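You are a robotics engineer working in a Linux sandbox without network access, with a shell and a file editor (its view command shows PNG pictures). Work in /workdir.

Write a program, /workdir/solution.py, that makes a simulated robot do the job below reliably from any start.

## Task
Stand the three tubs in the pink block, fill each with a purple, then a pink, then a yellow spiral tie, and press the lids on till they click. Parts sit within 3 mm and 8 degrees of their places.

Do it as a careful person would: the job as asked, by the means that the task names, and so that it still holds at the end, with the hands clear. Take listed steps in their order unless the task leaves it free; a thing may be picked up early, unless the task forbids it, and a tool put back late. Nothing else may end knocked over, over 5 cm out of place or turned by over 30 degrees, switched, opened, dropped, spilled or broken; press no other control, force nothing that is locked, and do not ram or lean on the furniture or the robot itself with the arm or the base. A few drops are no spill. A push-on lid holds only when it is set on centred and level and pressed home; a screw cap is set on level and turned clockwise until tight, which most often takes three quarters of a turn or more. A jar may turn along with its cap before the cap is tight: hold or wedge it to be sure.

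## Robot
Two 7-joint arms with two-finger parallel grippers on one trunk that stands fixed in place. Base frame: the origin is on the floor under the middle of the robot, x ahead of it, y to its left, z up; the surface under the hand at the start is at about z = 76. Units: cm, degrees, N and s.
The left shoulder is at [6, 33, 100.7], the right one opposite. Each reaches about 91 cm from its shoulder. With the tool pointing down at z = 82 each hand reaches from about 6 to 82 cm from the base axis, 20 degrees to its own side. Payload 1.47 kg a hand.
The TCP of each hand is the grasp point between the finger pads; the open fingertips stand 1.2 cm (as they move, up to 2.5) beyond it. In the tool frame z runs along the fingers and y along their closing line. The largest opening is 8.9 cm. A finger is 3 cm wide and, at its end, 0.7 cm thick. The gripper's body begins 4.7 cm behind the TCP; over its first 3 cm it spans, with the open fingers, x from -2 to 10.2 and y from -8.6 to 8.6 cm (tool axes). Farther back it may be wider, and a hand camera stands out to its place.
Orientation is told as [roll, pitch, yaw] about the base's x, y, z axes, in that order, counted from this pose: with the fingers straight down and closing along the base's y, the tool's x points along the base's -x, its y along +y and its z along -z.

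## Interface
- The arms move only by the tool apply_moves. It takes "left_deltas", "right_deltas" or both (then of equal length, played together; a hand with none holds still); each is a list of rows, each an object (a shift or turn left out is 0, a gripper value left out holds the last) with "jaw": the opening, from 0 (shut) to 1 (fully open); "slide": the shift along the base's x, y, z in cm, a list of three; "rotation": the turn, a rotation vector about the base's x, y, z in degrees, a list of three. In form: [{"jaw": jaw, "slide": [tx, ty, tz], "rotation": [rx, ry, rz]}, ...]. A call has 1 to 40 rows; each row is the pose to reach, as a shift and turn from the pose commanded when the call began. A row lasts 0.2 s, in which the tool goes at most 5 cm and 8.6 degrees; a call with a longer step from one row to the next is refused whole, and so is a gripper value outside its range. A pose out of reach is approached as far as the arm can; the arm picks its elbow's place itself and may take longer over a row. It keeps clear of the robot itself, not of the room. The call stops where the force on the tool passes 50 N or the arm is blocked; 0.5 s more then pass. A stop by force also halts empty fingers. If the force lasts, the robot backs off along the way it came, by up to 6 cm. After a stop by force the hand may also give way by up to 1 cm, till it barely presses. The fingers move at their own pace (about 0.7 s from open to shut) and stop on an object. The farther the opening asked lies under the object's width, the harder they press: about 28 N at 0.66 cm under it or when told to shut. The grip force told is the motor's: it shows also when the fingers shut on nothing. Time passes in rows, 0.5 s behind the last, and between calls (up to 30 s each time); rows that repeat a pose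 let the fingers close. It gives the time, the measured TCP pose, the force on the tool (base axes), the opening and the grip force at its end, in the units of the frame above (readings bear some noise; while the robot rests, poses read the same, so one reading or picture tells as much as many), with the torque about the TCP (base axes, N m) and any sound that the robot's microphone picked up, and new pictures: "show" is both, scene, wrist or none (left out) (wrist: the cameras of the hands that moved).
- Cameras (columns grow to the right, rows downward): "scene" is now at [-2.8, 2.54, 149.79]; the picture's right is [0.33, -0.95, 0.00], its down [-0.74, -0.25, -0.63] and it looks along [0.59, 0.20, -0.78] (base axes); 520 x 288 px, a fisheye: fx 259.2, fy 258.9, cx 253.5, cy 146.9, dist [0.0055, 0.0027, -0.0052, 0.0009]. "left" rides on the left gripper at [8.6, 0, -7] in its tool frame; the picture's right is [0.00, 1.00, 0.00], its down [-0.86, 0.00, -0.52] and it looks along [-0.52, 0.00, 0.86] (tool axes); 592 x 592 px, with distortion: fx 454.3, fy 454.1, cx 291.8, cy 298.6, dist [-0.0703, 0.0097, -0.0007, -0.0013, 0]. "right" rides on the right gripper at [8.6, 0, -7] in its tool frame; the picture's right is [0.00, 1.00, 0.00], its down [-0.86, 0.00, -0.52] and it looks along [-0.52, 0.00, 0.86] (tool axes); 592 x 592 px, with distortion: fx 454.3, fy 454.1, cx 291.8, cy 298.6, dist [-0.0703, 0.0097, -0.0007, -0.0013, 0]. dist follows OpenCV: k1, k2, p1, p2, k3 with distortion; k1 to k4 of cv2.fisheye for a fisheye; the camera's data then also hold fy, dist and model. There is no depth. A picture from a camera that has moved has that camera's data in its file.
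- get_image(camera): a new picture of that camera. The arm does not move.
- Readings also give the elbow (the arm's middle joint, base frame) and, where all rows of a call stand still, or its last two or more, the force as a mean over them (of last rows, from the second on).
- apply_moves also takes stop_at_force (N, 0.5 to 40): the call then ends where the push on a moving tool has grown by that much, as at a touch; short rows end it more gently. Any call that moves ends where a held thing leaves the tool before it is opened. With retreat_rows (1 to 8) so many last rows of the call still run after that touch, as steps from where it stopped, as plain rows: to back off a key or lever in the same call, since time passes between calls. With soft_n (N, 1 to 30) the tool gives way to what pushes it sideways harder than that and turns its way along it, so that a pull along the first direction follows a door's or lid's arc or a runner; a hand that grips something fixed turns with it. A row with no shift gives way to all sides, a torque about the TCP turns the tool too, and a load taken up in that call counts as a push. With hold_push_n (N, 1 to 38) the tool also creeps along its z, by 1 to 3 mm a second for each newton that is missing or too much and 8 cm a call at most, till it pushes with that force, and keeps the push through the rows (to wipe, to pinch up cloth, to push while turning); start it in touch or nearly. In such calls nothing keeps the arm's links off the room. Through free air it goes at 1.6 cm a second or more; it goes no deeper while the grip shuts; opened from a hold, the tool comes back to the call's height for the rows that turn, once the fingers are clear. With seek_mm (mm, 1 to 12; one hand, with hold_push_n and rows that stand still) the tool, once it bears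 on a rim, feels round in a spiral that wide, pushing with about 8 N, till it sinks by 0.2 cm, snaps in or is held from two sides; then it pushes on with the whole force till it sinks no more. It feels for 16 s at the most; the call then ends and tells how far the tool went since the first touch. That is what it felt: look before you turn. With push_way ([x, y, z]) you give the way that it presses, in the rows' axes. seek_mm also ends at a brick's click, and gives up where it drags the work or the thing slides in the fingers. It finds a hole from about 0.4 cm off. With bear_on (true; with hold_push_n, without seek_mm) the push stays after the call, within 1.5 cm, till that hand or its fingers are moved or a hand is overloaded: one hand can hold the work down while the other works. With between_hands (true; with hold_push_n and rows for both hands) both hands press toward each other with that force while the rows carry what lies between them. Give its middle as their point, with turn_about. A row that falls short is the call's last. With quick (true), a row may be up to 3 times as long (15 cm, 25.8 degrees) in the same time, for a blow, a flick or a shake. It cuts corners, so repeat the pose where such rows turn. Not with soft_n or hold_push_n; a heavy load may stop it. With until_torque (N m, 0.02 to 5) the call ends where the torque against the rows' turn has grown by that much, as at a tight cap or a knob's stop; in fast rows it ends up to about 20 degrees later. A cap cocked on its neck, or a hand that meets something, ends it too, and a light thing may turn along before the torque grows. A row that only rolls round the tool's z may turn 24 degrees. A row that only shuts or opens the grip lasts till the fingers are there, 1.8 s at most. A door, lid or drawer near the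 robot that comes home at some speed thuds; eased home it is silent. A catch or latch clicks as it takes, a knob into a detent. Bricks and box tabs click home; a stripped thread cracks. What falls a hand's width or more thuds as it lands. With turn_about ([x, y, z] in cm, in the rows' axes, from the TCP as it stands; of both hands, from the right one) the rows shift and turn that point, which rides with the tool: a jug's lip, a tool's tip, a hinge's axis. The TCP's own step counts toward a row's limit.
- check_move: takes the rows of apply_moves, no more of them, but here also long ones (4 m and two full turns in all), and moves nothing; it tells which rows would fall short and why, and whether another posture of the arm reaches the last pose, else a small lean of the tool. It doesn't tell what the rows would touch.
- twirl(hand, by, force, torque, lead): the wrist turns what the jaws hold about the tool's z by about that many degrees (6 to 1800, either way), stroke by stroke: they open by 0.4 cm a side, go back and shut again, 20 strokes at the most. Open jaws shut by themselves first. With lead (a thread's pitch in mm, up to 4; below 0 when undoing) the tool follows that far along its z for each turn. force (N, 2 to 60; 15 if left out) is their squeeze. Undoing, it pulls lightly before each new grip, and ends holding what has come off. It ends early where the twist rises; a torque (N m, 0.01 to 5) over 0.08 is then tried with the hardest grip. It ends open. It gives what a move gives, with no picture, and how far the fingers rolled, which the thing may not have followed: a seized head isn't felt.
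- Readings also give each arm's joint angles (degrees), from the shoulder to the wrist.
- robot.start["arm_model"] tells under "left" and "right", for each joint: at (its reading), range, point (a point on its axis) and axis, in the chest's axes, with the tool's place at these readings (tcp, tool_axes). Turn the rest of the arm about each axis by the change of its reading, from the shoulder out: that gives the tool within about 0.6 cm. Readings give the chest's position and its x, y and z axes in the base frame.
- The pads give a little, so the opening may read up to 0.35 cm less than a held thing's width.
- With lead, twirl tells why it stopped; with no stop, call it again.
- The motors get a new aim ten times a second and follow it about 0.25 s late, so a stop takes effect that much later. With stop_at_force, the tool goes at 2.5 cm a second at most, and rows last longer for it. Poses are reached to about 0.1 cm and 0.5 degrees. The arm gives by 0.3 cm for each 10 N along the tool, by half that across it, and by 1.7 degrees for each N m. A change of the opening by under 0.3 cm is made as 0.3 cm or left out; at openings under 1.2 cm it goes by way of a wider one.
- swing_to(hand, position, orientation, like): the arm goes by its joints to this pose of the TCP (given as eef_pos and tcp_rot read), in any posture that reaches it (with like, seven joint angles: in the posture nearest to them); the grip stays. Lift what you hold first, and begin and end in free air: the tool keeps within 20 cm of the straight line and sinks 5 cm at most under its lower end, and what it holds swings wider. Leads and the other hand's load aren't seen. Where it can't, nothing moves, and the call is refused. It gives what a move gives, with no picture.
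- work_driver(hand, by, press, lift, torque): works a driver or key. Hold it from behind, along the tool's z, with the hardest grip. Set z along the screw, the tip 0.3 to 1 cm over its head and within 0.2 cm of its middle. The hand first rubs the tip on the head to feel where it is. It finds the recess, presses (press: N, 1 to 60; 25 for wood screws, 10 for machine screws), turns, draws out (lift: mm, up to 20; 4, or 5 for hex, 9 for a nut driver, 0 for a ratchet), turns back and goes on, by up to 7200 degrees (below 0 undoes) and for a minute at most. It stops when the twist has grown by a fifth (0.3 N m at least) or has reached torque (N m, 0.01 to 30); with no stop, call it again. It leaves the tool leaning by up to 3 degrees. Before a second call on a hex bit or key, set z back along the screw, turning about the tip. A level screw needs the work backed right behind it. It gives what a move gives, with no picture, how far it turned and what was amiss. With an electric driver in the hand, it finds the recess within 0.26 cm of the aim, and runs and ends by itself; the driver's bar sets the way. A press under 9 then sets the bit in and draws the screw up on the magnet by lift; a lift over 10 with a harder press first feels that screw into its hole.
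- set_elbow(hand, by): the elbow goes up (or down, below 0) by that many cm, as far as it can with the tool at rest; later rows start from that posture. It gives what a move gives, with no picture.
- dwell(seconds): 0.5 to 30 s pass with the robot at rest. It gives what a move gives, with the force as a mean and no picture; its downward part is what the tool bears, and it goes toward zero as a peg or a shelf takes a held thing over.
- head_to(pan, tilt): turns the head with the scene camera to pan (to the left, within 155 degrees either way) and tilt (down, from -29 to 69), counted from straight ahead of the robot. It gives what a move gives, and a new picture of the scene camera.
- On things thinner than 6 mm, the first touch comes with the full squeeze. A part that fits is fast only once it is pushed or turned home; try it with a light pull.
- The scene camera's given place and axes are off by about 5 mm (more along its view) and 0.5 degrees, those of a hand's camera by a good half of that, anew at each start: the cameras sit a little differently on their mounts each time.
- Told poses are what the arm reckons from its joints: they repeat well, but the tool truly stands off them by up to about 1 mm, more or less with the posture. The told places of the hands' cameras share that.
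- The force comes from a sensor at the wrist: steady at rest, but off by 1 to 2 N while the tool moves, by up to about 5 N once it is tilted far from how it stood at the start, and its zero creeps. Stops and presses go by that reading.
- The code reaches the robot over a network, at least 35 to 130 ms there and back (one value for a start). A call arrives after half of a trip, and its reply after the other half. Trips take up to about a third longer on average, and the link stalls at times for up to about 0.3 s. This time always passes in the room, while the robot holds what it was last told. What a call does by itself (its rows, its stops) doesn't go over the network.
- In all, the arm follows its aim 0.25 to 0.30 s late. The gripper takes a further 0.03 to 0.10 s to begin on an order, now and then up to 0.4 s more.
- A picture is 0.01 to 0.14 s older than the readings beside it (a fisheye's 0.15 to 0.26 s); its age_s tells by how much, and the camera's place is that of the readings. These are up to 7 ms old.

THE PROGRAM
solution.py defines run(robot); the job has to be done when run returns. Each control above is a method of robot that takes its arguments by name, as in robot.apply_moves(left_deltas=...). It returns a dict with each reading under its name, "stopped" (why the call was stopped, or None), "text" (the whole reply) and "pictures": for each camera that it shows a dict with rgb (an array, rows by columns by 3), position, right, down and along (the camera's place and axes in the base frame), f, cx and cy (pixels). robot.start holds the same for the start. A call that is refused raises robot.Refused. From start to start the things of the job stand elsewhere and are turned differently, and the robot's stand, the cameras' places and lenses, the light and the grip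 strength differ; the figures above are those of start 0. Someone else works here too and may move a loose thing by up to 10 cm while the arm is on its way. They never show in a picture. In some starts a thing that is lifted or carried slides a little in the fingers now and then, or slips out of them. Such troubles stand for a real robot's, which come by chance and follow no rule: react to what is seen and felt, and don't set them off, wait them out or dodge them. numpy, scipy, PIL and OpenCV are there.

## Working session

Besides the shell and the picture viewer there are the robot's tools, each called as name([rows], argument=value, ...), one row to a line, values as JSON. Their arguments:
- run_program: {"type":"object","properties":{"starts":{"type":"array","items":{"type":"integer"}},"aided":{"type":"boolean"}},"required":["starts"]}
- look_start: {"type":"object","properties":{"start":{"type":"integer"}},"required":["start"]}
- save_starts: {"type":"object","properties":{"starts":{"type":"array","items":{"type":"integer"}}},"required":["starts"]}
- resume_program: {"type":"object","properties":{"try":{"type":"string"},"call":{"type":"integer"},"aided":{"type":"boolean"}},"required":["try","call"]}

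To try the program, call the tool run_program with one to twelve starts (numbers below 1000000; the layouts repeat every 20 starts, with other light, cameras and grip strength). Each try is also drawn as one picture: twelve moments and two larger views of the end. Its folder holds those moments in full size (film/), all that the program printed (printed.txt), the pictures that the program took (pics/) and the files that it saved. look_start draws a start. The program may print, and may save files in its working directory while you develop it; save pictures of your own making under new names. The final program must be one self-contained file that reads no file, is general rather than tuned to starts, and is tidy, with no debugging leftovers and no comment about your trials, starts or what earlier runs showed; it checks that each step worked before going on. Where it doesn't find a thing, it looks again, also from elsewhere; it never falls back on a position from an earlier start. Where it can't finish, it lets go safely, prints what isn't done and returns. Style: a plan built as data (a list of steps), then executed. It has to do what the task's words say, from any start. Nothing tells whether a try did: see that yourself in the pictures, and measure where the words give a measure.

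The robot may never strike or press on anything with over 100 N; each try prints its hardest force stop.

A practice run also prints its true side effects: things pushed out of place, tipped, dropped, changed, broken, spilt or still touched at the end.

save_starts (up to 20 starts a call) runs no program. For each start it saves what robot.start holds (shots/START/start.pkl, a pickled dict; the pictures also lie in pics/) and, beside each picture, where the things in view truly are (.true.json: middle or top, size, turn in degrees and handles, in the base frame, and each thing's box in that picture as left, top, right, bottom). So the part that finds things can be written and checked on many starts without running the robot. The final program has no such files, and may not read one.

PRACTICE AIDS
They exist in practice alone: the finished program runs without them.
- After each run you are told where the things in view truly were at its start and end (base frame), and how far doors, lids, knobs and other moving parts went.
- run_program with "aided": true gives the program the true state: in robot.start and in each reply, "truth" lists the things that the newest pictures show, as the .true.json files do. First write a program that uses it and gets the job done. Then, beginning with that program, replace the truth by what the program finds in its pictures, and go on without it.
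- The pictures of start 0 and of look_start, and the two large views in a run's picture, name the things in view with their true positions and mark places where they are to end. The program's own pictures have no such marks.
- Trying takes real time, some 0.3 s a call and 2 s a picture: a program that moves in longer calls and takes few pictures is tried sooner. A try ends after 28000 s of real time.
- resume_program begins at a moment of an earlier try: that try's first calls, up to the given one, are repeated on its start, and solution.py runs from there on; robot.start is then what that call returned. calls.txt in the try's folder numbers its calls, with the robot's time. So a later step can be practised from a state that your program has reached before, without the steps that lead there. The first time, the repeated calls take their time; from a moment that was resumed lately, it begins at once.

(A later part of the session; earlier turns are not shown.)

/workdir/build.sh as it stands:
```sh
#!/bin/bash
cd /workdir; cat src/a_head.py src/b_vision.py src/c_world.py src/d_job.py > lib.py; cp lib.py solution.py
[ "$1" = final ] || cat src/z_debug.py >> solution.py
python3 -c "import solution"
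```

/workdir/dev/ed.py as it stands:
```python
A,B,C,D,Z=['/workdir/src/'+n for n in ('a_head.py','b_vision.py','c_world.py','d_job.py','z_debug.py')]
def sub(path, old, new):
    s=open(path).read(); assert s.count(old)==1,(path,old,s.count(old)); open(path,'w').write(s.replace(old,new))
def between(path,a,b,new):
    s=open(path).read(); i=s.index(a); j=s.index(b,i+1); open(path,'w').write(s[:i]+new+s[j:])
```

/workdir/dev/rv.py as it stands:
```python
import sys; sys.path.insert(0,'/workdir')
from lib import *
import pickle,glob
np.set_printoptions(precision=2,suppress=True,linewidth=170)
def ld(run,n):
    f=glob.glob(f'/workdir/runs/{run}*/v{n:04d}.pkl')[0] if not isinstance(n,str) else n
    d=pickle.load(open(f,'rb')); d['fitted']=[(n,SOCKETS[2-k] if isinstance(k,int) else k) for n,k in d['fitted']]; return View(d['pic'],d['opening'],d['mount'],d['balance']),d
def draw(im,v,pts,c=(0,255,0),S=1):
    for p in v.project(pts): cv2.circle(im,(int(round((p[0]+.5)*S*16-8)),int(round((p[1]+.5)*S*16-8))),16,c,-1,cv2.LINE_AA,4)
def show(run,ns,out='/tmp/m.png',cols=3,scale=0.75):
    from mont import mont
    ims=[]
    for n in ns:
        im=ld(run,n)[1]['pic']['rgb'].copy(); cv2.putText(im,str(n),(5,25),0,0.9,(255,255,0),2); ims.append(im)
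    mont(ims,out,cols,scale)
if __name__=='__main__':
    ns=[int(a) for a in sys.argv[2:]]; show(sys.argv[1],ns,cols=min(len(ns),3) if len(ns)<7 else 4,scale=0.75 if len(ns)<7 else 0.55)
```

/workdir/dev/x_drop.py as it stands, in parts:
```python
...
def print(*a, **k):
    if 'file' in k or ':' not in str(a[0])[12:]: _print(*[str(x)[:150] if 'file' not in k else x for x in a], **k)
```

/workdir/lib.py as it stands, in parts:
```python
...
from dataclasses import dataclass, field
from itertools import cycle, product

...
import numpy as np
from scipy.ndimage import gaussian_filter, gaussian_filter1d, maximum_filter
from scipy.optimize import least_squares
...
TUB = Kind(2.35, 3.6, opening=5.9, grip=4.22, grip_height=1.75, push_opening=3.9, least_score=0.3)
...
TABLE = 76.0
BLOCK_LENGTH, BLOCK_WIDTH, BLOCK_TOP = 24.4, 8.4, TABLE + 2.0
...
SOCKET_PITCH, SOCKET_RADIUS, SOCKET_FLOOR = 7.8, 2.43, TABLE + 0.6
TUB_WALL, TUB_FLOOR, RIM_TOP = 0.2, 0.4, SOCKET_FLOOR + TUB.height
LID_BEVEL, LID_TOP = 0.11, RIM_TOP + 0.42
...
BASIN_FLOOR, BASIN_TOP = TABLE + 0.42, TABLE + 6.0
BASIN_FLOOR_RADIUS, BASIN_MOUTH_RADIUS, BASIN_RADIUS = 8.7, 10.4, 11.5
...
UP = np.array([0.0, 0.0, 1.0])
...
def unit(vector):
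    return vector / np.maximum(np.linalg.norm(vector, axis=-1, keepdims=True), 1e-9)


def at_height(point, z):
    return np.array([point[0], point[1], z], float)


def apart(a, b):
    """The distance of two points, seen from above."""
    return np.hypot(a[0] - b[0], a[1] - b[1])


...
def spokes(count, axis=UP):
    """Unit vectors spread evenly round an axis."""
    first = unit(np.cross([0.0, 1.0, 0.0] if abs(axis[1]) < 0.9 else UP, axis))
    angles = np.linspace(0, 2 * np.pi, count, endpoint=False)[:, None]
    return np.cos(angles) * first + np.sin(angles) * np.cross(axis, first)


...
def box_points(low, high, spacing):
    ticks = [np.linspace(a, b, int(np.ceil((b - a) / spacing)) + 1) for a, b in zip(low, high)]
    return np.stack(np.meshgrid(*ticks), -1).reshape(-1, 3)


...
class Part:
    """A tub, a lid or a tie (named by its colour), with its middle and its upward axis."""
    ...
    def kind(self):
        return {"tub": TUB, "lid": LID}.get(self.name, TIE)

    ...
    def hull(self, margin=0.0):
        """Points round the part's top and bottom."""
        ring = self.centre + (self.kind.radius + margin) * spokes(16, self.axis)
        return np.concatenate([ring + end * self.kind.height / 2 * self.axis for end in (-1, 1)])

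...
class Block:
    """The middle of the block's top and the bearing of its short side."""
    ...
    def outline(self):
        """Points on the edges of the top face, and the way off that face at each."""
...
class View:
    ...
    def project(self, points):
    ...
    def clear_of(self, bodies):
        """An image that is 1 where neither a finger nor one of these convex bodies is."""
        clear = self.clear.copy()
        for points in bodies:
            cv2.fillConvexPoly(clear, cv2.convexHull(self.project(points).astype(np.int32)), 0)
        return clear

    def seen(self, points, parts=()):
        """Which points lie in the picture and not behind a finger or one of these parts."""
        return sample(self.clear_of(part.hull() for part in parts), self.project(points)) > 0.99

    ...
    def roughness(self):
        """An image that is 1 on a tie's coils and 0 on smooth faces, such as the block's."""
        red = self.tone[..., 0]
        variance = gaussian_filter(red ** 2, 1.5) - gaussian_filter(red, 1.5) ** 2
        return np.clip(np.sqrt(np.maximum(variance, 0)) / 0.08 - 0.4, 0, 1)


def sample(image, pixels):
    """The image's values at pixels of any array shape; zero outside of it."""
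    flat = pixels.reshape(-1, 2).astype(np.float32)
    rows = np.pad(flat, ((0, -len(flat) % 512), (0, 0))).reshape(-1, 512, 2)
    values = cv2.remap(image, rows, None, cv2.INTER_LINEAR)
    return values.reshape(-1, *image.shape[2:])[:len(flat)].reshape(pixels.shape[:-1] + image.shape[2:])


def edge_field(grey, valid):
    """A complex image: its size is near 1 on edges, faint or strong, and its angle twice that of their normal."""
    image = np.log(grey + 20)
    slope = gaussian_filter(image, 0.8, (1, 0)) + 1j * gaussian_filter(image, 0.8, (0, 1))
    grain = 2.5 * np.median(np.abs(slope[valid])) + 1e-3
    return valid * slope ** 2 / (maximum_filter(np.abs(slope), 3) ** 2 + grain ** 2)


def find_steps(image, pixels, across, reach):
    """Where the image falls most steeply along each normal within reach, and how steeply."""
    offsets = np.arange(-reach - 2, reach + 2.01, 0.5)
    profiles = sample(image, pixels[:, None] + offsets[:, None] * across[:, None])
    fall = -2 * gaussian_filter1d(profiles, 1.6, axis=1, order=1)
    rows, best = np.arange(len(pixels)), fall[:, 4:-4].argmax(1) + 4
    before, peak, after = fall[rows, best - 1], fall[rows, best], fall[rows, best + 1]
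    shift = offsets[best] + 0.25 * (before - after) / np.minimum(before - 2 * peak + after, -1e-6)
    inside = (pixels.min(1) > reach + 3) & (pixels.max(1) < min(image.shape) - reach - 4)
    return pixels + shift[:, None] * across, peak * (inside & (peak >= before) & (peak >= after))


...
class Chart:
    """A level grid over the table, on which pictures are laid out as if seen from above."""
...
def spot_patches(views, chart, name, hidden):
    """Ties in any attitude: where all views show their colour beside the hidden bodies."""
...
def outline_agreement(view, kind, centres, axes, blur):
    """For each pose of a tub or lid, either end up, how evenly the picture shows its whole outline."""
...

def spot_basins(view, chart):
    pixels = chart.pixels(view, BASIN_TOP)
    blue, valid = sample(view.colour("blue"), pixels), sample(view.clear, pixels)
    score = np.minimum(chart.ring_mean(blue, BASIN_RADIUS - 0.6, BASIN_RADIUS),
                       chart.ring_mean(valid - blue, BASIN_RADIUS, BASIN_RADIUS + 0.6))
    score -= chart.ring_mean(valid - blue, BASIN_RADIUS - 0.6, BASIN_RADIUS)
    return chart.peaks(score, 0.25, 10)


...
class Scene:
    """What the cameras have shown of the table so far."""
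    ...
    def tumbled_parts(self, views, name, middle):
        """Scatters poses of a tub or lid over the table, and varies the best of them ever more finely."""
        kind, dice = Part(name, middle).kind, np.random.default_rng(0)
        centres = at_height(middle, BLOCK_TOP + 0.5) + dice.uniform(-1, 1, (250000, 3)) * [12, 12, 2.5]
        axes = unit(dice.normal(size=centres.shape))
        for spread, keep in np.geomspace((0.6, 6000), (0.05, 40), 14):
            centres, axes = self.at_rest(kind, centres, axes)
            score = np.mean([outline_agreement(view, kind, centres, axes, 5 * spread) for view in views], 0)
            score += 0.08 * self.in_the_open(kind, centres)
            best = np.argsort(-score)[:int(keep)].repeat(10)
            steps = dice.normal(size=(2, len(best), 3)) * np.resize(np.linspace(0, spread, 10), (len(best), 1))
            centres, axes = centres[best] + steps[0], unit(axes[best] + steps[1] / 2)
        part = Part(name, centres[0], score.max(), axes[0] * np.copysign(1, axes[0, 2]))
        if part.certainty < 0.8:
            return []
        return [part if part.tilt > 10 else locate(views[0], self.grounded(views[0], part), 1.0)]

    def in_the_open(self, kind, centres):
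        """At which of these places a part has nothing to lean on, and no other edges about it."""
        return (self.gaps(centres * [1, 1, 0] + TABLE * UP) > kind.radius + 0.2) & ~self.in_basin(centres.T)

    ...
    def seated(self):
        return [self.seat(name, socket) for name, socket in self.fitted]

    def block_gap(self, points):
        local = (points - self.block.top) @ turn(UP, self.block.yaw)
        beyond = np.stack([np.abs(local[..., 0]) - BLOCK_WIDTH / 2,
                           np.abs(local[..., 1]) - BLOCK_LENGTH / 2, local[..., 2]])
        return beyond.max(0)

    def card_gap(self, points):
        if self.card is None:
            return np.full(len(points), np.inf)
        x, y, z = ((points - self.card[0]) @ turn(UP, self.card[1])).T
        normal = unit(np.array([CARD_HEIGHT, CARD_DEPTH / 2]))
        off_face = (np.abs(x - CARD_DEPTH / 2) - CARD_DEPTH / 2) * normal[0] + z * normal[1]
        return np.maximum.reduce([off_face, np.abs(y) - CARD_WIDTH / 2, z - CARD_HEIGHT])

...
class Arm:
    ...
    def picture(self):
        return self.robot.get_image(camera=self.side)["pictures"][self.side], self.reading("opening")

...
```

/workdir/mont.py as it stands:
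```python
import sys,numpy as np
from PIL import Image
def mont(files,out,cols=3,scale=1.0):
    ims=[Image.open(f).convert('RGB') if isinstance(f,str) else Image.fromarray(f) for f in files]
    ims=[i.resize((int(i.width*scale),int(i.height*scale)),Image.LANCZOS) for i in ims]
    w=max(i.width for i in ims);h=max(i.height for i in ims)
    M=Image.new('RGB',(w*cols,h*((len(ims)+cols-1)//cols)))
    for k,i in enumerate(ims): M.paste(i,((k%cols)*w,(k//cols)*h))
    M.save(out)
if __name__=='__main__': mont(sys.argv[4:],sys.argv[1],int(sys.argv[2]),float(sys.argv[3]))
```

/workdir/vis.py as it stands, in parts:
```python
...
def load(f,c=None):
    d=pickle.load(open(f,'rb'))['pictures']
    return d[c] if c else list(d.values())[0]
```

```bash
cd /workdir && cat dev/tumble2.py; cat > dev/strayset.py <<'E'
# collects (views, scene, name, truth) for every spot_stray call of the given runs
import sys,re; sys.path.insert(0,'/workdir/dev')
from rv import *
TN = {'tub': 'tie tub', 'lid': 'tub lid'}
out=[]
for r in sorted(sum([glob.glob(f'/workdir/runs/{p}*') for p in sys.argv[1:]],[])):
    L=open(r+'/log.txt').read().splitlines(); pics=[]; name=None
    for l in L:
        m=re.match(r'\[(\d+) ',l)
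        if not m: continue
        if ' pic ' in l: pics.append(int(m.group(1)))
        k=re.search(r'>> put_in \( (\w+)',l)
        if k: name=k.group(1)
        if 'spot_stray ->' in l and name in TN:
            fs=[f'{r}/v{n:04d}.pkl' for n in pics[-2:]]
            out.append((r[14:],pics[-1],name,fs))
pickle.dump(out,open('/workdir/dev/strays.pkl','wb')); print(len(out))
for run,n,name,fs in out:
    v,d=ld('',fs[1]); v0,d0=ld('',fs[0]); mid=(v.tcp+v0.tcp)/2
    T=[t for t in d['truth'] if t['name']==TN[name] and 8<t['tilt']<172]
    if T: print(run,n,name,[(t['centre'],t['tilt'],(np.array(t['centre'])-mid)[:2].round(0).tolist()) for t in T])
E
python3 dev/strayset.py 018 019 020 021 022
```

```text
import sys; sys.path.insert(0,'/workdir/dev')
from rv import *
import time
def outline_agreement(view, edges, kind, centres, axes):
    sight = unit(view.eye - centres)
    axes = axes * np.sign(np.sum(axes * sight, -1, keepdims=True))
    side = unit(np.cross(axes, sight))
    angles = np.radians(np.arange(7.5, 180, 15))[:, None, None]
    arc = kind.radius * (np.cos(angles) * side + np.sin(angles) * np.cross(side, axes))
    lines = [arc - kind.height / 2 * axes, kind.radius * side + np.linspace(-0.3, 0.3, 4)[:, None, None] * kind.height * axes]
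    lines += [arc + kind.height / 2 * axes] * (kind is TUB)
    votes = []
    for line, way in product(lines, (-1, 1)):
        pixels = view.project(centres + way * line)
        u, v = np.moveaxis(unit(np.gradient(pixels, axis=0)), -1, 0)
        votes.append(np.sum(sample(edges, pixels) * np.stack([u * u - v * v, -2 * u * v], -1), -1))
    stretches = np.concatenate(votes).reshape(-1, 4, len(centres)).mean(1)
    return stretches.mean(0) - K * stretches.std(0)
K=float(sys.argv[1])
def spot_tumbled(views, name, middle, allowed, N=300000):
    kind, dice = Part(name,None).kind, np.random.default_rng(0)
    fields = [edge_field(gaussian_filter(view.grey,0.6), cv2.erode(view.clear, np.ones((9,9))) > 0) for view in views]
    centres = at_height(middle, TABLE + kind.height / 2 + 2.2) + dice.uniform(-1, 1, (N, 3)) * [11, 11, 2.3]
    axes = unit(dice.normal(size=centres.shape))
    for spread, keep in zip(np.geomspace(0.6, 0.05, 14), np.geomspace(6000, 40, 14).astype(int)):
        ok = allowed(centres, axes); centres, axes = centres[ok], axes[ok]
        blurred = [gaussian_filter(np.dstack([f.real, f.imag]), (5 * spread, 5 * spread, 0)).astype(np.float32) for f in fields]
        score = np.mean([outline_agreement(v, e, kind, centres, axes) for v, e in zip(views, blurred)], 0)
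        best = np.argsort(-score)[:keep].repeat(10)
        part = Part(name, centres[best[0]], score[best[0]], axes[best[0]] * np.sign(axes[best[0], 2]))
        steps = dice.normal(size=(2, len(best), 3)) * (np.arange(len(best))%10*spread/9)[:, None]
        centres, axes = centres[best] + steps[0], unit(axes[best] + 0.5 * steps[1])
    return part

if __name__=='__main__':
    C=pickle.load(open('/tmp/cases.pkl','rb'))
    for f0,f1,(nm,c,tilt) in C:
        if f1[-13:-4] in ('206/v0555','206/v0566','206/v0577','206/v0588'): continue
        (v0,d0),(v1,d1)=ld('',f0),ld('',f1); c=np.array(c); name=nm.split()[1]; kind=Part(name,c).kind
        known=[np.array(t['centre']) for t in d0['truth']+d1['truth'] if t['name'] in('tie tub','tub lid') and np.linalg.norm(t['centre']-c)>0.3]
        sc=Scene(); sc.block=Block(**d0['block'])
        def allowed(cs,ax):
            low=cs[:,2]-kind.radius*np.hypot(ax[:,0],ax[:,1])-kind.height/2*np.abs(ax[:,2])
            ok=(low>TABLE-0.4)&((low<TABLE+1)|(sc.block_gap(cs*[1,1,0])<0.5))&(sc.block_gap(cs)>kind.height/2-0.4)
            for k in known: ok&=np.linalg.norm(cs-k,axis=1)>1.4
            return ok
        t=time.time(); mid=(v0.tcp+v1.tcp)/2; mid=c+np.clip(mid-c,-9,9)
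        p=spot_tumbled([v0,v1],name,mid,allowed)
        print(f1[-13:-4],name,tilt,'->',round(p.tilt),(p.centre-c).round(1),round(p.score,2),'vis',*[round(v.seen(Part(name,c).hull()).mean(),1) for v in (v0,v1)],round(time.time()-t),flush=True)
142
020_start222 40 tub [([31.4, -1.2, 78.4], 90, [0.0, 2.0])]
020_start229 40 tub [([23.5, 8.6, 78.4], 90, [-1.0, 0.0])]
021_start222 49 tub [([43.0, 8.5, 78.4], 90, [1.0, 2.0])]
021_start229 49 tub [([25.1, 8.4, 78.4], 90, [1.0, 2.0])]
022_start215 36 tub [([45.9, 4.1, 78.4], 90, [-6.0, -2.0])]
022_start215 135 tub [([43.8, 20.3, 78.8], 42, [-4.0, -0.0])]
022_start215 144 tub [([43.8, 20.3, 78.8], 42, [6.0, 2.0])]
022_start215 154 tub [([43.7, 18.8, 78.7], 32, [-3.0, 14.0])]
022_start215 163 tub [([43.7, 18.8, 78.7], 32, [5.0, -15.0])]
022_start215 172 tub [([43.7, 18.8, 78.7], 32, [15.0, 3.0])]
022_start215 201 tub [([43.7, 18.8, 78.7], 32, [3.0, 1.0])]
022_start216 36 tub [([53.9, 10.9, 79.1], 22, [2.0, -0.0])]
022_start216 45 tub [([53.9, 10.9, 79.1], 22, [12.0, -0.0])]
022_start216 54 tub [([53.9, 10.8, 79.1], 21, [7.0, 15.0])]
022_start216 59 tub [([53.9, 10.8, 79.1], 21, [7.0, -15.0])]
022_start216 68 tub [([53.9, 10.8, 79.1], 21, [22.0, -1.0])]
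022_start216 445 tub [([63.5, 19.7, 78.4], 90, [-6.0, -2.0])]
022_start216 543 tub [([69.4, 29.9, 79.0], 20, [2.0, 1.0])]
022_start217 36 tub [([56.6, 4.2, 78.8], 38, [2.0, -6.0])]
022_start217 48 tub [([56.6, 3.8, 78.7], 33, [12.0, -5.0])]
022_start217 99 tub [([55.6, 18.3, 79.1], 21, [2.0, 0.0])]
022_start217 154 tub [([54.2, 32.3, 78.7], 39, [2.0, 6.0])]
022_start217 165 tub [([54.2, 32.8, 78.6], 31, [11.0, 8.0])]
022_start217 174 tub [([54.2, 32.8, 78.6], 31, [5.0, 22.0])]
022_start217 179 tub [([54.2, 32.8, 78.6], 31, [8.0, -7.0])]
022_start219 74 tub [([43.0, 12.9, 78.4], 90, [-6.0, -1.0])]
022_start219 145 tub [([43.9, 21.3, 78.7], 34, [-4.0, -0.0])]
022_start220 34 tub [([58.8, 11.3, 79.1], 22, [2.0, 0.0])]
022_start220 43 tub [([58.8, 11.3, 79.1], 22, [12.0, -0.0])]
022_start220 134 tub [([51.2, 27.5, 78.4], 90, [-6.0, 1.0])]
022_start220 143 tub [([51.2, 27.5, 78.4], 90, [4.0, 1.0])]
022_start220 148 tub [([51.2, 27.5, 78.4], 90, [-1.0, 16.0])]
022_start220 157 tub [([51.2, 27.5, 78.4], 90, [-2.0, -14.0])]
022_start220 162 tub [([51.2, 27.5, 78.4], 90, [14.0, 0.0])]
022_start220 188 tub [([51.2, 27.5, 78.4], 90, [27.0, 5.0])]
022_start220 206 tub [([51.2, 27.5, 78.4], 90, [45.0, 18.0])]
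022_start220 212 tub [([51.2, 27.5, 78.4], 90, [60.0, 3.0])]
022_start220 221 tub [([51.2, 27.5, 78.4], 90, [54.0, -5.0])]
022_start220 226 tub [([51.2, 27.5, 78.4], 90, [64.0, -5.0])]
022_start220 235 tub [([51.2, 27.5, 78.4], 90, [60.0, -7.0])]
022_start220 240 tub [([51.2, 27.5, 78.4], 90, [70.0, -7.0])]
022_start220 245 tub [([51.2, 27.5, 78.4], 90, [66.0, 8.0])]
022_start220 250 tub [([51.2, 27.5, 78.4], 90, [65.0, -22.0])]
022_start220 255 tub [([51.2, 27.5, 78.4], 90, [80.0, -7.0])]
022_start220 265 tub [([51.2, 27.5, 78.4], 90, [56.0, -16.0])]
```

```bash
cd /workdir && cat > dev/stray_h.py <<'E'
import sys; sys.path.insert(0,'/workdir/dev')
from rv import *
TN = {'tub': 'tie tub', 'lid': 'tub lid'}; NT={v:k for k,v in TN.items()}
def case(run,n,name,fs):
    (v0,d0),(v1,d1)=ld('',fs[0]),ld('',fs[1])
    sc=Scene(); sc.block=Block(**d1['block']); sc.card=d1['card']; sc.basins=d1['basins']; sc.fitted=d1['fitted']
    T={tuple(t['centre']):t for t in d0['truth']+d1['truth'] if t['name'] in NT}.values()
    odd=[t for t in T if t['name']==TN[name] and 8<t['tilt']<172]
    sc.loose=[Part(NT[t['name']],np.array(t['centre'],float)) for t in T if t not in odd and all(apart(t['centre'],s.centre)>1 for s in sc.seated())]
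    return sc,[v0,v1],(odd[0] if odd else None)
ALL=pickle.load(open('/workdir/dev/strays.pkl','rb'))
def get(run,n): return [c for c in ALL if c[0].endswith(run) and c[1]==n][0]
def local_fit(views,kind,t,score_fn):
    c=np.array(t['centre'],float); az=np.radians(np.arange(0,360,4)); ti=np.radians(t['tilt'])
    ax=np.c_[np.sin(ti)*np.cos(az),np.sin(ti)*np.sin(az),np.full(len(az),np.cos(ti))]
    sh=box_points((-.2,-.2,-.1),(.2,.2,.1),0.1)
    C=np.repeat(c+sh,len(ax),0); A=np.tile(ax,(len(sh),1))
    s=score_fn(C,A); i=s.argmax(); return C[i],A[i],s[i]
def crop(v,c,ax,kind,S=2,R=75,over=True):
    p=v.project(c).astype(int); im=cv2.resize(v.picture['rgb'],None,fx=S,fy=S,interpolation=cv2.INTER_CUBIC)
    if over:
        ring=c+kind.radius*spokes(24,ax)
        draw(im,v,np.concatenate([ring+e*kind.height/2*ax for e in(-1,1)]),S=S)
    im=np.pad(im,((600,600),(600,600),(0,0))); p=np.clip(p,-100,690)
    return im[600+(p[1]-R)*S:600+(p[1]+R)*S,600+(p[0]-R)*S:600+(p[0]+R)*S].copy()
E
python3 - <<'E'
import sys; sys.path.insert(0,'/workdir/dev')
from stray_h import *
from mont import mont
ims=[]
for run,n in (('022_start215',36),('022_start215',135),('022_start216',36),('022_start217',36),('022_start217',154),('022_start219',74),('022_start220',134),('022_start220',143)):
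    sc,views,t=case(*get(run,n))
    c,a,s=local_fit(views,TUB,t,lambda C,A:np.mean([outline_agreement(v,TUB,C,A,0.25) for v in views],0))
    print(run,n,t['tilt'],c-t['centre'],round(s,2))
    ims+=[crop(views[0],c,a,TUB,over=False),crop(views[0],c,a,TUB)]
mont(ims,'/tmp/m.png',4,1.0)
E
```

```text
022_start215 36 90 [-0.2  0.2 -0.1] 0.18
022_start215 135 42 [-0.1 -0.1  0.1] 0.28
022_start216 36 22 [ 0.  -0.1  0. ] 0.18
022_start217 36 38 [ 0.  -0.2 -0.1] 0.2
022_start217 154 39 [0.  0.  0.1] 0.15
022_start219 74 90 [ 0.   0.1 -0.1] 0.23
022_start220 134 90 [ 0.  -0.1 -0.1] 0.16
022_start220 143 90 [ 0.   0.  -0.1] 0.16
```

View /tmp/m.png

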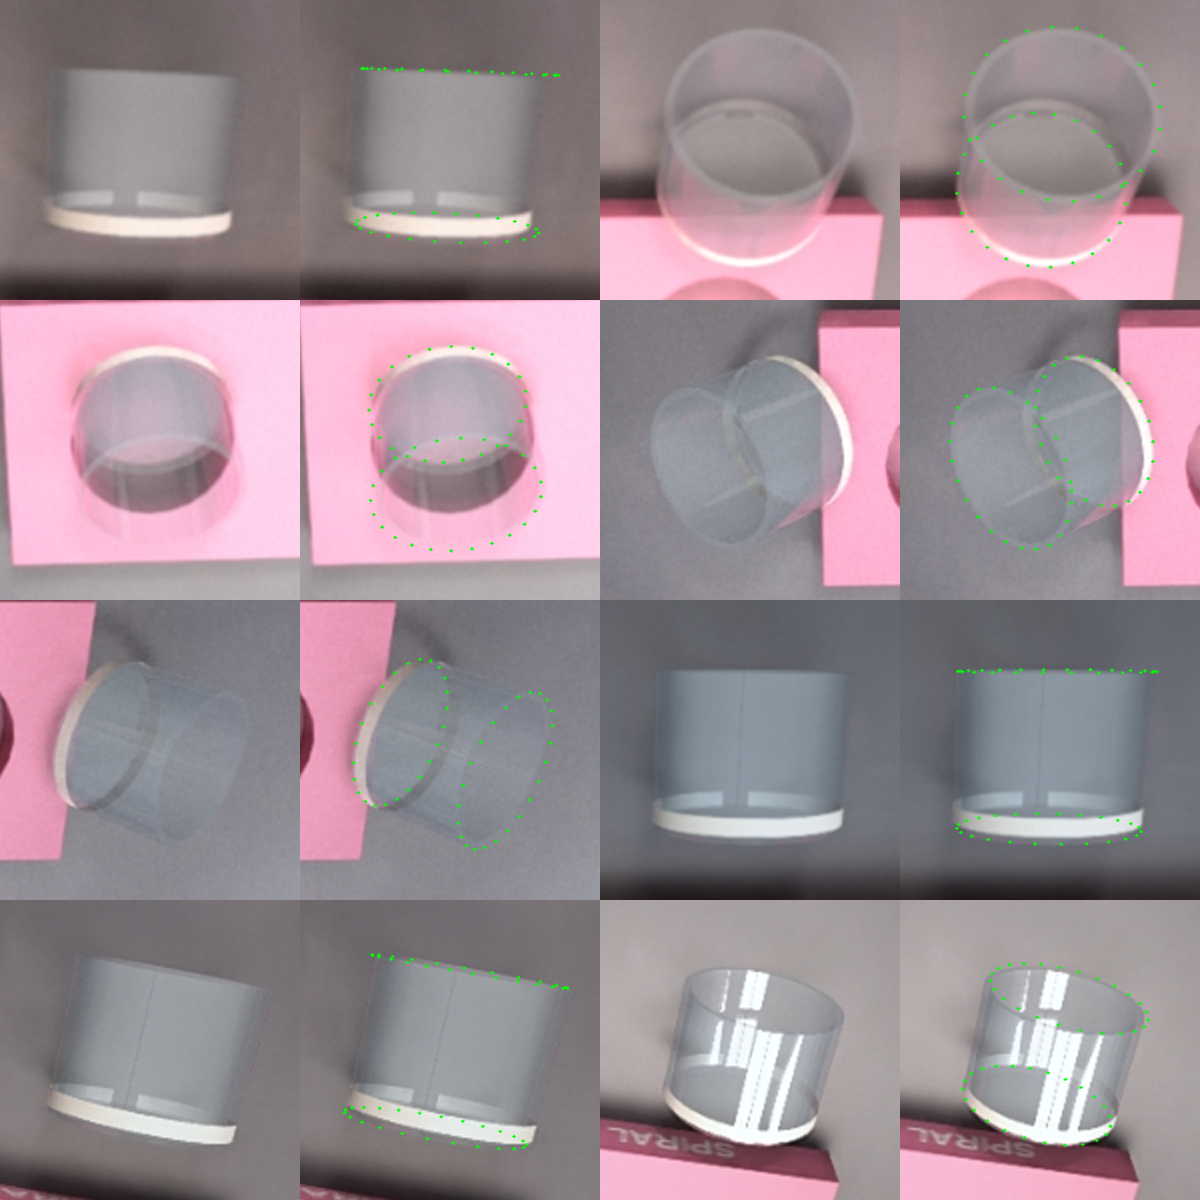

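```bash
cd /workdir && python3 - <<'E'
import sys; sys.path.insert(0,'dev')
from ed import *
sub(A,"TUB_WALL, TUB_FLOOR, RIM_TOP = 0.2, 0.4, SOCKET_FLOOR + TUB.height","TUB_WALL, TUB_FLOOR, TUB_BAND, RIM_TOP = 0.2, 0.4, 0.33, SOCKET_FLOOR + TUB.height")
sub(B,"""def spot_basins(view, chart):""",'''def band_agreement(view, centres, axes, blur):
    """For each pose of a tub, how brightly the band round its foot shows where the light falls on it."""
    ridges = cv2.morphologyEx(view.tone.min(2), cv2.MORPH_TOPHAT, np.ones((15, 15)))
    ridges = gaussian_filter(np.clip(ridges / 0.15 - 0.3, 0, 1) * view.clear, blur)
    side = unit(np.cross(axes, unit(view.eye - centres) + UP))
    angles = np.radians(np.arange(30, 151, 15))[:, None, None]
    arc = TUB.radius * (np.cos(angles) * side + np.sin(angles) * np.cross(side, axes))
    brightness = sample(ridges, view.project(centres + (TUB_BAND - TUB.height / 2) * axes + arc))
    return brightness.mean(0) - brightness.std(0) / 2


def spot_basins(view, chart):''')
sub(C,"""            score += 0.08 * self.in_the_open(kind, centres)
""","""            score += 0.08 * self.in_the_open(kind, centres)
            if kind is TUB:
                score += 0.35 * np.mean([band_agreement(view, centres, axes, 5 * spread) for view in views], 0)
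""")
E
./build.sh; cat > dev/t_stray.py <<'E'
import sys; sys.path.insert(0,'/workdir/dev')
from stray_h import *
import lib
from multiprocessing import Pool
lib.Part.certainty=property(lambda s:9)
def one(c):
    sc,views,t=case(*c); mid=np.mean([v.tcp for v in views],0)
    p=sc.tumbled_parts(views,c[2],mid)[0]
    tt=f"true {t['tilt']} off {(t['centre']-mid)[:2].round()} err {(p.centre-t['centre']).round(1)} vis {[round(float(v.seen(Part('tub',np.array(t['centre'])).hull()).mean()),1) for v in views]}" if t else 'none'
    ok=t and np.linalg.norm(p.centre-t['centre'])<1
    card=sc.card_gap(np.linspace(views[0].eye,p.centre,40)).min()<=0.5
    return f"{c[0][-3:]} {c[1]} {'OK ' if ok else '   '} s{p.score:.2f} t{p.tilt:.0f} {'card' if card else ''} {tt}"
if __name__=='__main__':
    cs=[c for c in ALL if c[0].startswith(tuple(sys.argv[1].split(','))) and c[2]==sys.argv[2]]
    def near(c):
        sc,views,t=case(*c); return t and apart(t['centre'],views[0].tcp)<26
    cs=[c for c in cs if near(c)]
    with Pool(2) as P:
        for r in P.imap(one,cs): print(r,flush=True)
E
OMP_NUM_THREADS=1 python3 dev/t_stray.py 020,021,022 tub
```

```text
222 40 OK  s0.64 t90  true 90 off [0. 2.] err [ 0.2  0.1 -0.1] vis [1.0, 1.0]
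229 40 OK  s0.71 t90  true 90 off [-1.  0.] err [-0.3 -0.  -0.1] vis [1.0, 1.0]
222 49 OK  s0.63 t90  true 90 off [1. 2.] err [ 0.3  0.1 -0.1] vis [1.0, 1.0]
229 49 OK  s0.63 t90  true 90 off [1. 2.] err [-0.   0.1 -0.1] vis [1.0, 1.0]
215 36 OK  s0.61 t90  true 90 off [-6. -2.] err [-0.1 -0.  -0.1] vis [1.0, 1.0]
215 135 OK  s0.54 t42  true 42 off [-4. -0.] err [-0.1 -0.1  0.1] vis [1.0, 1.0]
215 144     s0.28 t56  true 42 off [6. 2.] err [2.6 1.7 0.5] vis [1.0, 1.0]
215 154     s0.36 t52  true 32 off [-3. 14.] err [14.4 -6.7  0.4] vis [0.5, 1.0]
215 163     s0.46 t60  true 32 off [  5. -15.] err [ 2.8 23.   2.8] vis [1.0, 0.2]
215 172     s0.29 t90  true 32 off [15.  3.] err [-25.8  10.5  -0.4] vis [1.0, 1.0]
215 201     s0.35 t0  true 32 off [3. 1.] err [-0.6 -0.2 -0.9] vis [1.0, 1.0]
216 36     s0.38 t81  true 22 off [ 2. -0.] err [-3.   8.2 -0.5] vis [1.0, 1.0]
216 45     s0.50 t67  true 22 off [12. -0.] err [-4.   8.2  0.2] vis [1.0, 1.0]
216 54     s0.50 t53  true 21 off [ 7. 15.] err [  0.2 -26.6   1. ] vis [0.7, 1.0]
216 59     s0.49 t76  true 21 off [  7. -15.] err [-3.5  9.7 -0. ] vis [1.0, 0.6]
216 68     s0.30 t90  true 21 off [22. -1.] err [-28.8 -12.7  -0.8] vis [1.0, 1.0]
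216 445 OK  s0.63 t90  true 90 off [-6. -2.] err [-0.1  0.  -0.1] vis [1.0, 1.0]
216 543     s0.29 t80  true 20 off [2. 1.] err [-1.6 -6.7 -0.2] vis [1.0, 1.0]
217 36 OK  s0.55 t41  true 38 off [ 2. -6.] err [-0.1 -0.2  0.1] vis [1.0, 1.0]
217 48 OK  s0.56 t32  true 33 off [12. -5.] err [-0.1 -0.2  0.1] vis [1.0, 0.9]
217 99     s0.38 t74  true 21 off [2. 0.] err [-3.1  0.4 -0.3] vis [1.0, 1.0]
217 154     s0.37 t77  true 39 off [2. 6.] err [-5.3 -9.2  0. ] vis [1.0, 1.0]
217 165     s0.49 t59  true 31 off [11.  8.] err [ -2.9 -13.4   1. ] vis [0.9, 1.0]
217 179     s0.43 t66  true 31 off [ 8. -7.] err [-4.9 18.7  2.3] vis [1.0, 1.0]
219 74 OK  s0.67 t90  true 90 off [-6. -1.] err [ 0.   0.  -0.1] vis [1.0, 1.0]
219 145 OK  s0.61 t33  true 34 off [-4. -0.] err [-0.1  0.   0.2] vis [1.0, 1.0]
220 34     s0.48 t53  true 22 off [2. 0.] err [ 6.5 -2.3 -0.1] vis [1.0, 1.0]
220 43     s0.49 t68  true 22 off [12. -0.] err [-3.5  8.2  0.1] vis [1.0, 1.0]
220 134 OK  s0.61 t90  true 90 off [-6.  1.] err [ 0.   0.1 -0.1] vis [1.0, 1.0]
220 143 OK  s0.63 t90  true 90 off [4. 1.] err [-0.  -0.  -0.1] vis [1.0, 1.0]
220 148     s0.46 t48  true 90 off [-1. 16.] err [ 14.  -15.8   0.6] vis [0.2, 1.0]
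220 157     s0.46 t71  true 90 off [ -2. -14.] err [ 5.7 27.1  2.2] vis [1.0, 0.2]
220 162     s0.24 t30  true 90 off [14.  0.] err [-14.7  10.    1.1] vis [1.0, 1.0]
```

```bash
cd /workdir && python3 - <<'E'
import sys; sys.path.insert(0,'dev')
from ed import *
between(C,"    def stray_ties(","    def tumbled_parts(",'''    def block_trim(self):
        """Small bodies that cover the block's edges and sides."""
        return [point + box_points((-0.3, -0.3, (TABLE - BLOCK_TOP) * outer), (0.3, 0.3, 0), 2)
                for point in self.block.outline()[0] for outer in [self.block_gap(at_height(point, TABLE)) > -0.1]]

    def stray_ties(self, views, name, middle):
        hidden = [part.hull(0.3) for part in self.loose + self.seated() if part.name == name]
        return spot_patches(views, Chart(middle - 13, middle + 13), name, hidden + self.block_trim() * (name == "pink"))

''')
E
./build.sh; cat > dev/t_stray.py <<'E'
import sys,os; sys.path.insert(0,'/workdir/dev')
from stray_h import *
import lib
from multiprocessing import Pool
lib.Part.certainty=property(lambda s:9)
MODE=os.environ.get('MODE','')
def one(c):
    sc,views,t=case(*c); mid=np.mean([v.tcp for v in views],0)
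    if MODE:
        hidden=sc.block_trim()[:None if 's' in MODE else 176]
        hidden+=[np.concatenate([at_height(b,z)+r*spokes(24) for z,r in((TABLE,BASIN_FLOOR_RADIUS+1),(BASIN_TOP,BASIN_RADIUS+0.5))]) for b,_ in sc.basins if apart(b,mid)<35]
        for v in views: v.clear=v.clear_of(hidden)
    p=sc.tumbled_parts(views,c[2],mid)[0]
    lf=local_fit(views,TUB,t,lambda C,A:np.mean([outline_agreement(v,TUB,C,A,0.25)+0.35*band_agreement(v,C,A,0.25) for v in views],0))[2]
    tt=f"true {t['tilt']} fit {lf:.2f} off {(t['centre']-mid)[:2].round()} err {(p.centre-t['centre']).round(1)}" if t else 'none'
    ok=t and np.linalg.norm(p.centre-t['centre'])<1
    card=sc.card_gap(np.linspace(views[0].eye,p.centre,40)).min()<=0.5
    return f"{c[0][-3:]} {c[1]} {'OK ' if ok else '   '} s{p.score:.2f} t{p.tilt:.0f} {'card' if card else ''} {tt}"
if __name__=='__main__':
    cs=[c for c in ALL if c[0].startswith(tuple(sys.argv[1].split(','))) and c[2]==sys.argv[2]]
    def near(c):
        sc,views,t=case(*c); return t and apart(t['centre'],views[0].tcp)<26
    cs=[c for c in cs if near(c)]
    with Pool(2) as P:
        for r in P.imap(one,cs): print(r,flush=True)
E
MODE=b OMP_NUM_THREADS=1 python3 dev/t_stray.py 022 tub
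```

```text
215 36 OK  s0.62 t90  true 90 fit 0.52 off [-6. -2.] err [-0.1 -0.  -0.1]
215 135 OK  s0.43 t40  true 42 fit 0.37 off [-4. -0.] err [-0.1 -0.   0.1]
215 144 OK  s0.21 t36  true 42 fit 0.12 off [6. 2.] err [0.1 0.  0.1]
215 154     s0.23 t68  true 32 fit 0.14 off [-3. 14.] err [  5.2 -12.2   1.5]
215 163     s0.14 t90  true 32 fit 0.12 off [  5. -15.] err [-10.7   9.7  -0.4]
215 172     s0.29 t90  true 32 fit 0.11 off [15.  3.] err [-25.9  10.2  -0.4]
215 201     s0.20 t64  true 32 fit 0.12 off [3. 1.] err [ 4.1 -7.3  0.2]
216 36     s0.36 t48  true 22 fit 0.30 off [ 2. -0.] err [10.5 12.5  1. ]
216 45     s0.30 t57  true 22 fit 0.27 off [12. -0.] err [-4.7  1.3 -0.1]
216 54     s0.16 t63  true 21 fit 0.17 off [ 7. 15.] err [-4.6 -2.9 -0.2]
216 59     s0.22 t63  true 21 fit 0.23 off [  7. -15.] err [-4.1  7.7 -0.1]
216 68     s0.30 t90  true 21 fit 0.14 off [22. -1.] err [-28.8 -12.7  -0.8]
216 445 OK  s0.63 t90  true 90 fit 0.50 off [-6. -2.] err [-0.1  0.  -0.1]
216 543     s0.23 t15  true 20 fit 0.19 off [2. 1.] err [-0.9 -0.2 -0.6]
217 36 OK  s0.26 t40  true 38 fit 0.24 off [ 2. -6.] err [-0.1 -0.2  0.1]
217 48 OK  s0.28 t32  true 33 fit 0.25 off [12. -5.] err [-0.1 -0.2  0.2]
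217 99 OK  s0.29 t21  true 21 fit 0.28 off [2. 0.] err [-0.  -0.1  0.2]
217 154     s0.22 t18  true 39 fit 0.14 off [2. 6.] err [ 0.6 -6.4 -0.3]
217 165 OK  s0.19 t90  true 31 fit 0.18 off [11.  8.] err [ 0.2  0.  -0.2]
217 179     s0.18 t90  true 31 fit 0.21 off [ 8. -7.] err [ 2.8  2.2 -0.2]
219 74 OK  s0.67 t90  true 90 fit 0.58 off [-6. -1.] err [ 0.   0.  -0.1]
219 145 OK  s0.42 t34  true 34 fit 0.33 off [-4. -0.] err [-0.   0.   0.1]
220 34     s0.43 t53  true 22 fit 0.33 off [2. 0.] err [7.1 2.2 0.1]
220 43 OK  s0.33 t21  true 22 fit 0.31 off [12. -0.] err [0.2 0.  0.2]
220 134 OK  s0.61 t90  true 90 fit 0.51 off [-6.  1.] err [ 0.   0.1 -0.1]
220 143     s0.37 t90  true 90 fit 0.16 off [4. 1.] err [-0.6  1.1 -0.1]
220 148     s0.32 t45  true 90 fit 0.24 off [-1. 16.] err [ 14.1 -16.6   0.5]
220 157 OK  s0.24 t90  true 90 fit 0.25 off [ -2. -14.] err [-0.2  0.6 -0.1]
220 162     s0.24 t30  true 90 fit 0.17 off [14.  0.] err [-14.7  10.    1.1]
```

```bash
cd /workdir && cat > /tmp/viz.py <<'E'
import sys; sys.path.insert(0,'/workdir/dev')
from stray_h import *
from mont import mont
ims=[]
for run,n in (('022_start215',144),('022_start217',154),('022_start216',45),('022_start215',201)):
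    sc,views,t=case(*get(run,n)); v=views[0]
    ridges = cv2.morphologyEx(v.tone.min(2), cv2.MORPH_TOPHAT, np.ones((15, 15)))
    r=np.clip(ridges / 0.15 - 0.3, 0, 1)*(v.tone[...,1]>v.tone[...,2]-0.03)
    e=np.abs(edge_field(gaussian_filter(v.grey, 0.6), cv2.erode(v.clear, np.ones((9, 9))) > 0))
    ch=cv2.morphologyEx(np.ptp(v.tone,axis=2),cv2.MORPH_GRADIENT,np.ones((5,5)))
    e2=e*(ch<0.1)
    p=v.project(np.array(t['centre'],float)).astype(int); p=np.clip(p,160,432)
    for im in (v.picture['rgb'],np.dstack([np.uint8(r*255)]*3),np.dstack([np.uint8(e*255)]*3),np.dstack([np.uint8(e2*255)]*3)):
        ims.append(np.ascontiguousarray(im[p[1]-160:p[1]+160,p[0]-160:p[0]+160]))
mont(ims,'/tmp/m.png',4,1.0)
E
python3 /tmp/viz.py
```

```text
(no output)
```

View /tmp/m.png

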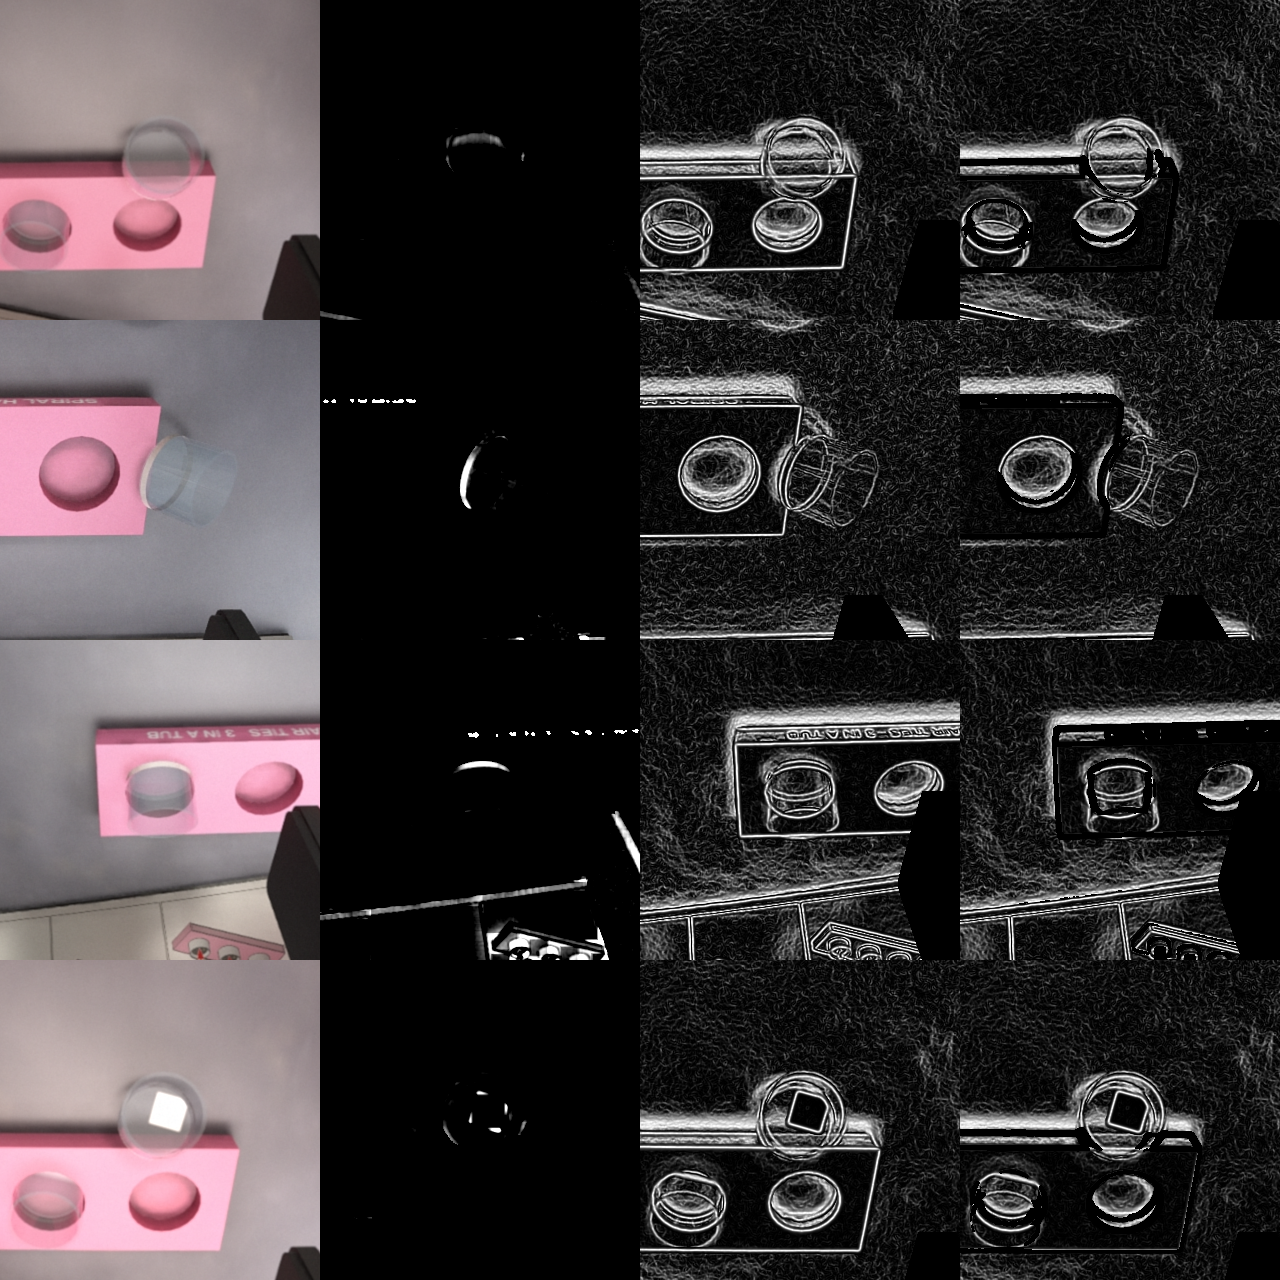

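```bash
cd /workdir && python3 - <<'E'
import sys; sys.path.insert(0,'dev')
from ed import *
sub(A,"from scipy.ndimage import gaussian_filter, gaussian_filter1d, maximum_filter","from scipy.ndimage import gaussian_filter, gaussian_filter1d, maximum_filter, median_filter")
sub(A,"from itertools import","from functools import cached_property\nfrom itertools import")
between(B,"def edge_field(","def find_steps(",'''def edge_field(grey, valid, widest=None):
    """A complex image: its size is near 1 on edges, faint or strong, and its angle twice that of their normal."""
    slopes = [gaussian_filter(np.log(grey + 20), 0.8, order) for order in ((1, 0), (0, 1))]
    if widest:
        slopes = [each - median_filter(each, 2 * widest + 1) for each in slopes]
    slope = slopes[0] + 1j * slopes[1]
    grain = 2.5 * np.median(np.abs(slope[valid])) + 1e-3
    return valid * slope ** 2 / (maximum_filter(np.abs(slope), 3) ** 2 + grain ** 2)


''')
sub(B,'''        return np.clip(np.sqrt(np.maximum(variance, 0)) / 0.08 - 0.4, 0, 1)
''','''        return np.clip(np.sqrt(np.maximum(variance, 0)) / 0.08 - 0.4, 0, 1)

    @cached_property
    def lines(self):
        """An image of three layers: two for the edges that are no soft shadows, and one for thin white bands."""
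        edges = edge_field(gaussian_filter(self.grey, 0.6), cv2.erode(self.clear, np.ones((9, 9))) > 0, widest=6)
        ridges = cv2.morphologyEx(self.tone.min(2), cv2.MORPH_TOPHAT, np.ones((15, 15)))
        bands = np.clip(ridges / 0.15 - 0.3, 0, 1) * (np.ptp(self.tone, axis=2) < 0.18) * self.clear
        return np.float32(np.dstack([edges.real, edges.imag, bands]))
''')
between(B,"def outline_agreement(","def spot_basins(",'''def half_ring(radius, axes, facing):
    """For each axis, points on the half of a ring round it that faces a given way."""
    side, angles = unit(np.cross(axes, facing)), np.radians(np.arange(7.5, 180, 15))[:, None, None]
    return radius * (np.cos(angles) * side + np.sin(angles) * np.cross(side, axes))


def evenness(votes):
    return votes.mean(0) - votes.std(0) / 2


def outline_agreement(view, kind, centres, axes, blur):
    """For each pose of a tub or lid, how evenly the picture shows its outline, and the lit band at a tub's foot."""
    lines, sight = gaussian_filter(view.lines, (blur, blur, 0)), unit(view.eye - centres)
    end = np.copysign(kind.height / 2, np.sum(axes * sight, 1, keepdims=True)) * axes
    arc, flank = half_ring(kind.radius, axes, sight), kind.radius * unit(np.cross(axes, sight))
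    strokes = [arc - end, flank + np.linspace(-0.6 * end, 0.6 * end, 4)] + [arc + end] * (kind is TUB)
    votes = []
    for stroke, way in product(strokes, (-1, 1)):
        pixels = view.project(centres + way * stroke)
        u, v = np.moveaxis(unit(np.gradient(pixels, axis=0)), -1, 0)
        votes.append(np.sum(sample(lines, pixels)[..., :2] * np.stack([u * u - v * v, -2 * u * v], -1), -1))
    score = evenness(np.concatenate(votes).reshape(-1, 4, len(centres)).mean(1))
    if kind is TUB:
        band = centres + (TUB_BAND - TUB.height / 2) * axes + half_ring(TUB.radius, axes, sight + UP)[2:-2]
        score += 0.35 * evenness(sample(lines, view.project(band))[..., 2])
    return score


''')
sub(C,"""            if kind is TUB:
                score += 0.35 * np.mean([band_agreement(view, centres, axes, 5 * spread) for view in views], 0)
""","")
E
./build.sh; sed -i 's/+0.35\*band_agreement(v,C,A,0.25)//' dev/t_stray.py;  time OMP_NUM_THREADS=1 python3 dev/t_stray.py 022 tub
```

```text
215 36 OK  s0.62 t90  true 90 fit 0.51 off [-6. -2.] err [-0.1 -0.  -0.1]
215 135 OK  s0.57 t41  true 42 fit 0.49 off [-4. -0.] err [-0.1 -0.1  0.1]
215 144 OK  s0.25 t38  true 42 fit 0.24 off [6. 2.] err [0.1 0.  0.1]
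215 154     s0.39 t52  true 32 fit 0.27 off [-3. 14.] err [14.4 -6.8  0.5]
215 163     s0.10 t90  true 32 fit 0.25 off [  5. -15.] err [ 1.6 13.1 -0.4]
215 172     s0.28 t90  true 32 fit 0.26 off [15.  3.] err [-25.9  10.3  -0.4]
215 201     s0.35 t0  true 32 fit 0.28 off [3. 1.] err [-0.6 -0.2 -0.9]
216 36 OK  s0.35 t21  true 22 fit 0.32 off [ 2. -0.] err [-0.   0.  -0.1]
216 45 OK  s0.45 t21  true 22 fit 0.43 off [12. -0.] err [ 0.2 -0.  -0.2]
216 54     s0.18 t67  true 21 fit 0.26 off [ 7. 15.] err [ -1.2 -20.3   2.2]
216 59     s0.46 t51  true 21 fit 0.36 off [  7. -15.] err [ 6.2 16.2 -0.1]
216 68     s0.30 t90  true 21 fit 0.20 off [22. -1.] err [-28.6  -7.5  -0.8]
216 445 OK  s0.62 t90  true 90 fit 0.48 off [-6. -2.] err [-0.1  0.  -0.1]
216 543 OK  s0.28 t19  true 20 fit 0.23 off [2. 1.] err [ 0.3  0.1 -0.5]
217 36 OK  s0.57 t41  true 38 fit 0.52 off [ 2. -6.] err [-0.1 -0.2  0.1]
217 48 OK  s0.58 t33  true 33 fit 0.56 off [12. -5.] err [-0.1 -0.2  0.1]
217 99     s0.23 t90  true 21 fit 0.29 off [2. 0.] err [10.6 -0.6 -0.8]
217 154 OK  s0.33 t38  true 39 fit 0.29 off [2. 6.] err [-0.  -0.1  0.2]
217 165 OK  s0.34 t30  true 31 fit 0.31 off [11.  8.] err [-0.1 -0.1  0.1]
217 179 OK  s0.41 t30  true 31 fit 0.36 off [ 8. -7.] err [-0.1 -0.1  0.1]
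219 74 OK  s0.66 t90  true 90 fit 0.57 off [-6. -1.] err [ 0.   0.  -0.1]
219 145 OK  s0.45 t33  true 34 fit 0.33 off [-4. -0.] err [-0.1  0.   0.2]
220 34     s0.47 t53  true 22 fit 0.43 off [2. 0.] err [ 6.5 -2.4 -0.1]
220 43 OK  s0.49 t22  true 22 fit 0.48 off [12. -0.] err [0.2 0.  0.1]
220 134 OK  s0.58 t90  true 90 fit 0.50 off [-6.  1.] err [-0.1  0.  -0.1]
220 143 OK  s0.66 t90  true 90 fit 0.52 off [4. 1.] err [-0.  -0.  -0.1]
220 148     s0.51 t53  true 90 fit 0.25 off [-1. 16.] err [ 13.7 -14.8   0.7]
220 157 OK  s0.34 t90  true 90 fit 0.24 off [ -2. -14.] err [ 0.  -0.  -0.1]
220 162     s0.16 t90  true 90 fit 0.63 off [14.  0.] err [-3.6  0.2 -0.1]
real	2m30.841s
user	4m5.901s
sys	0m34.930s
```

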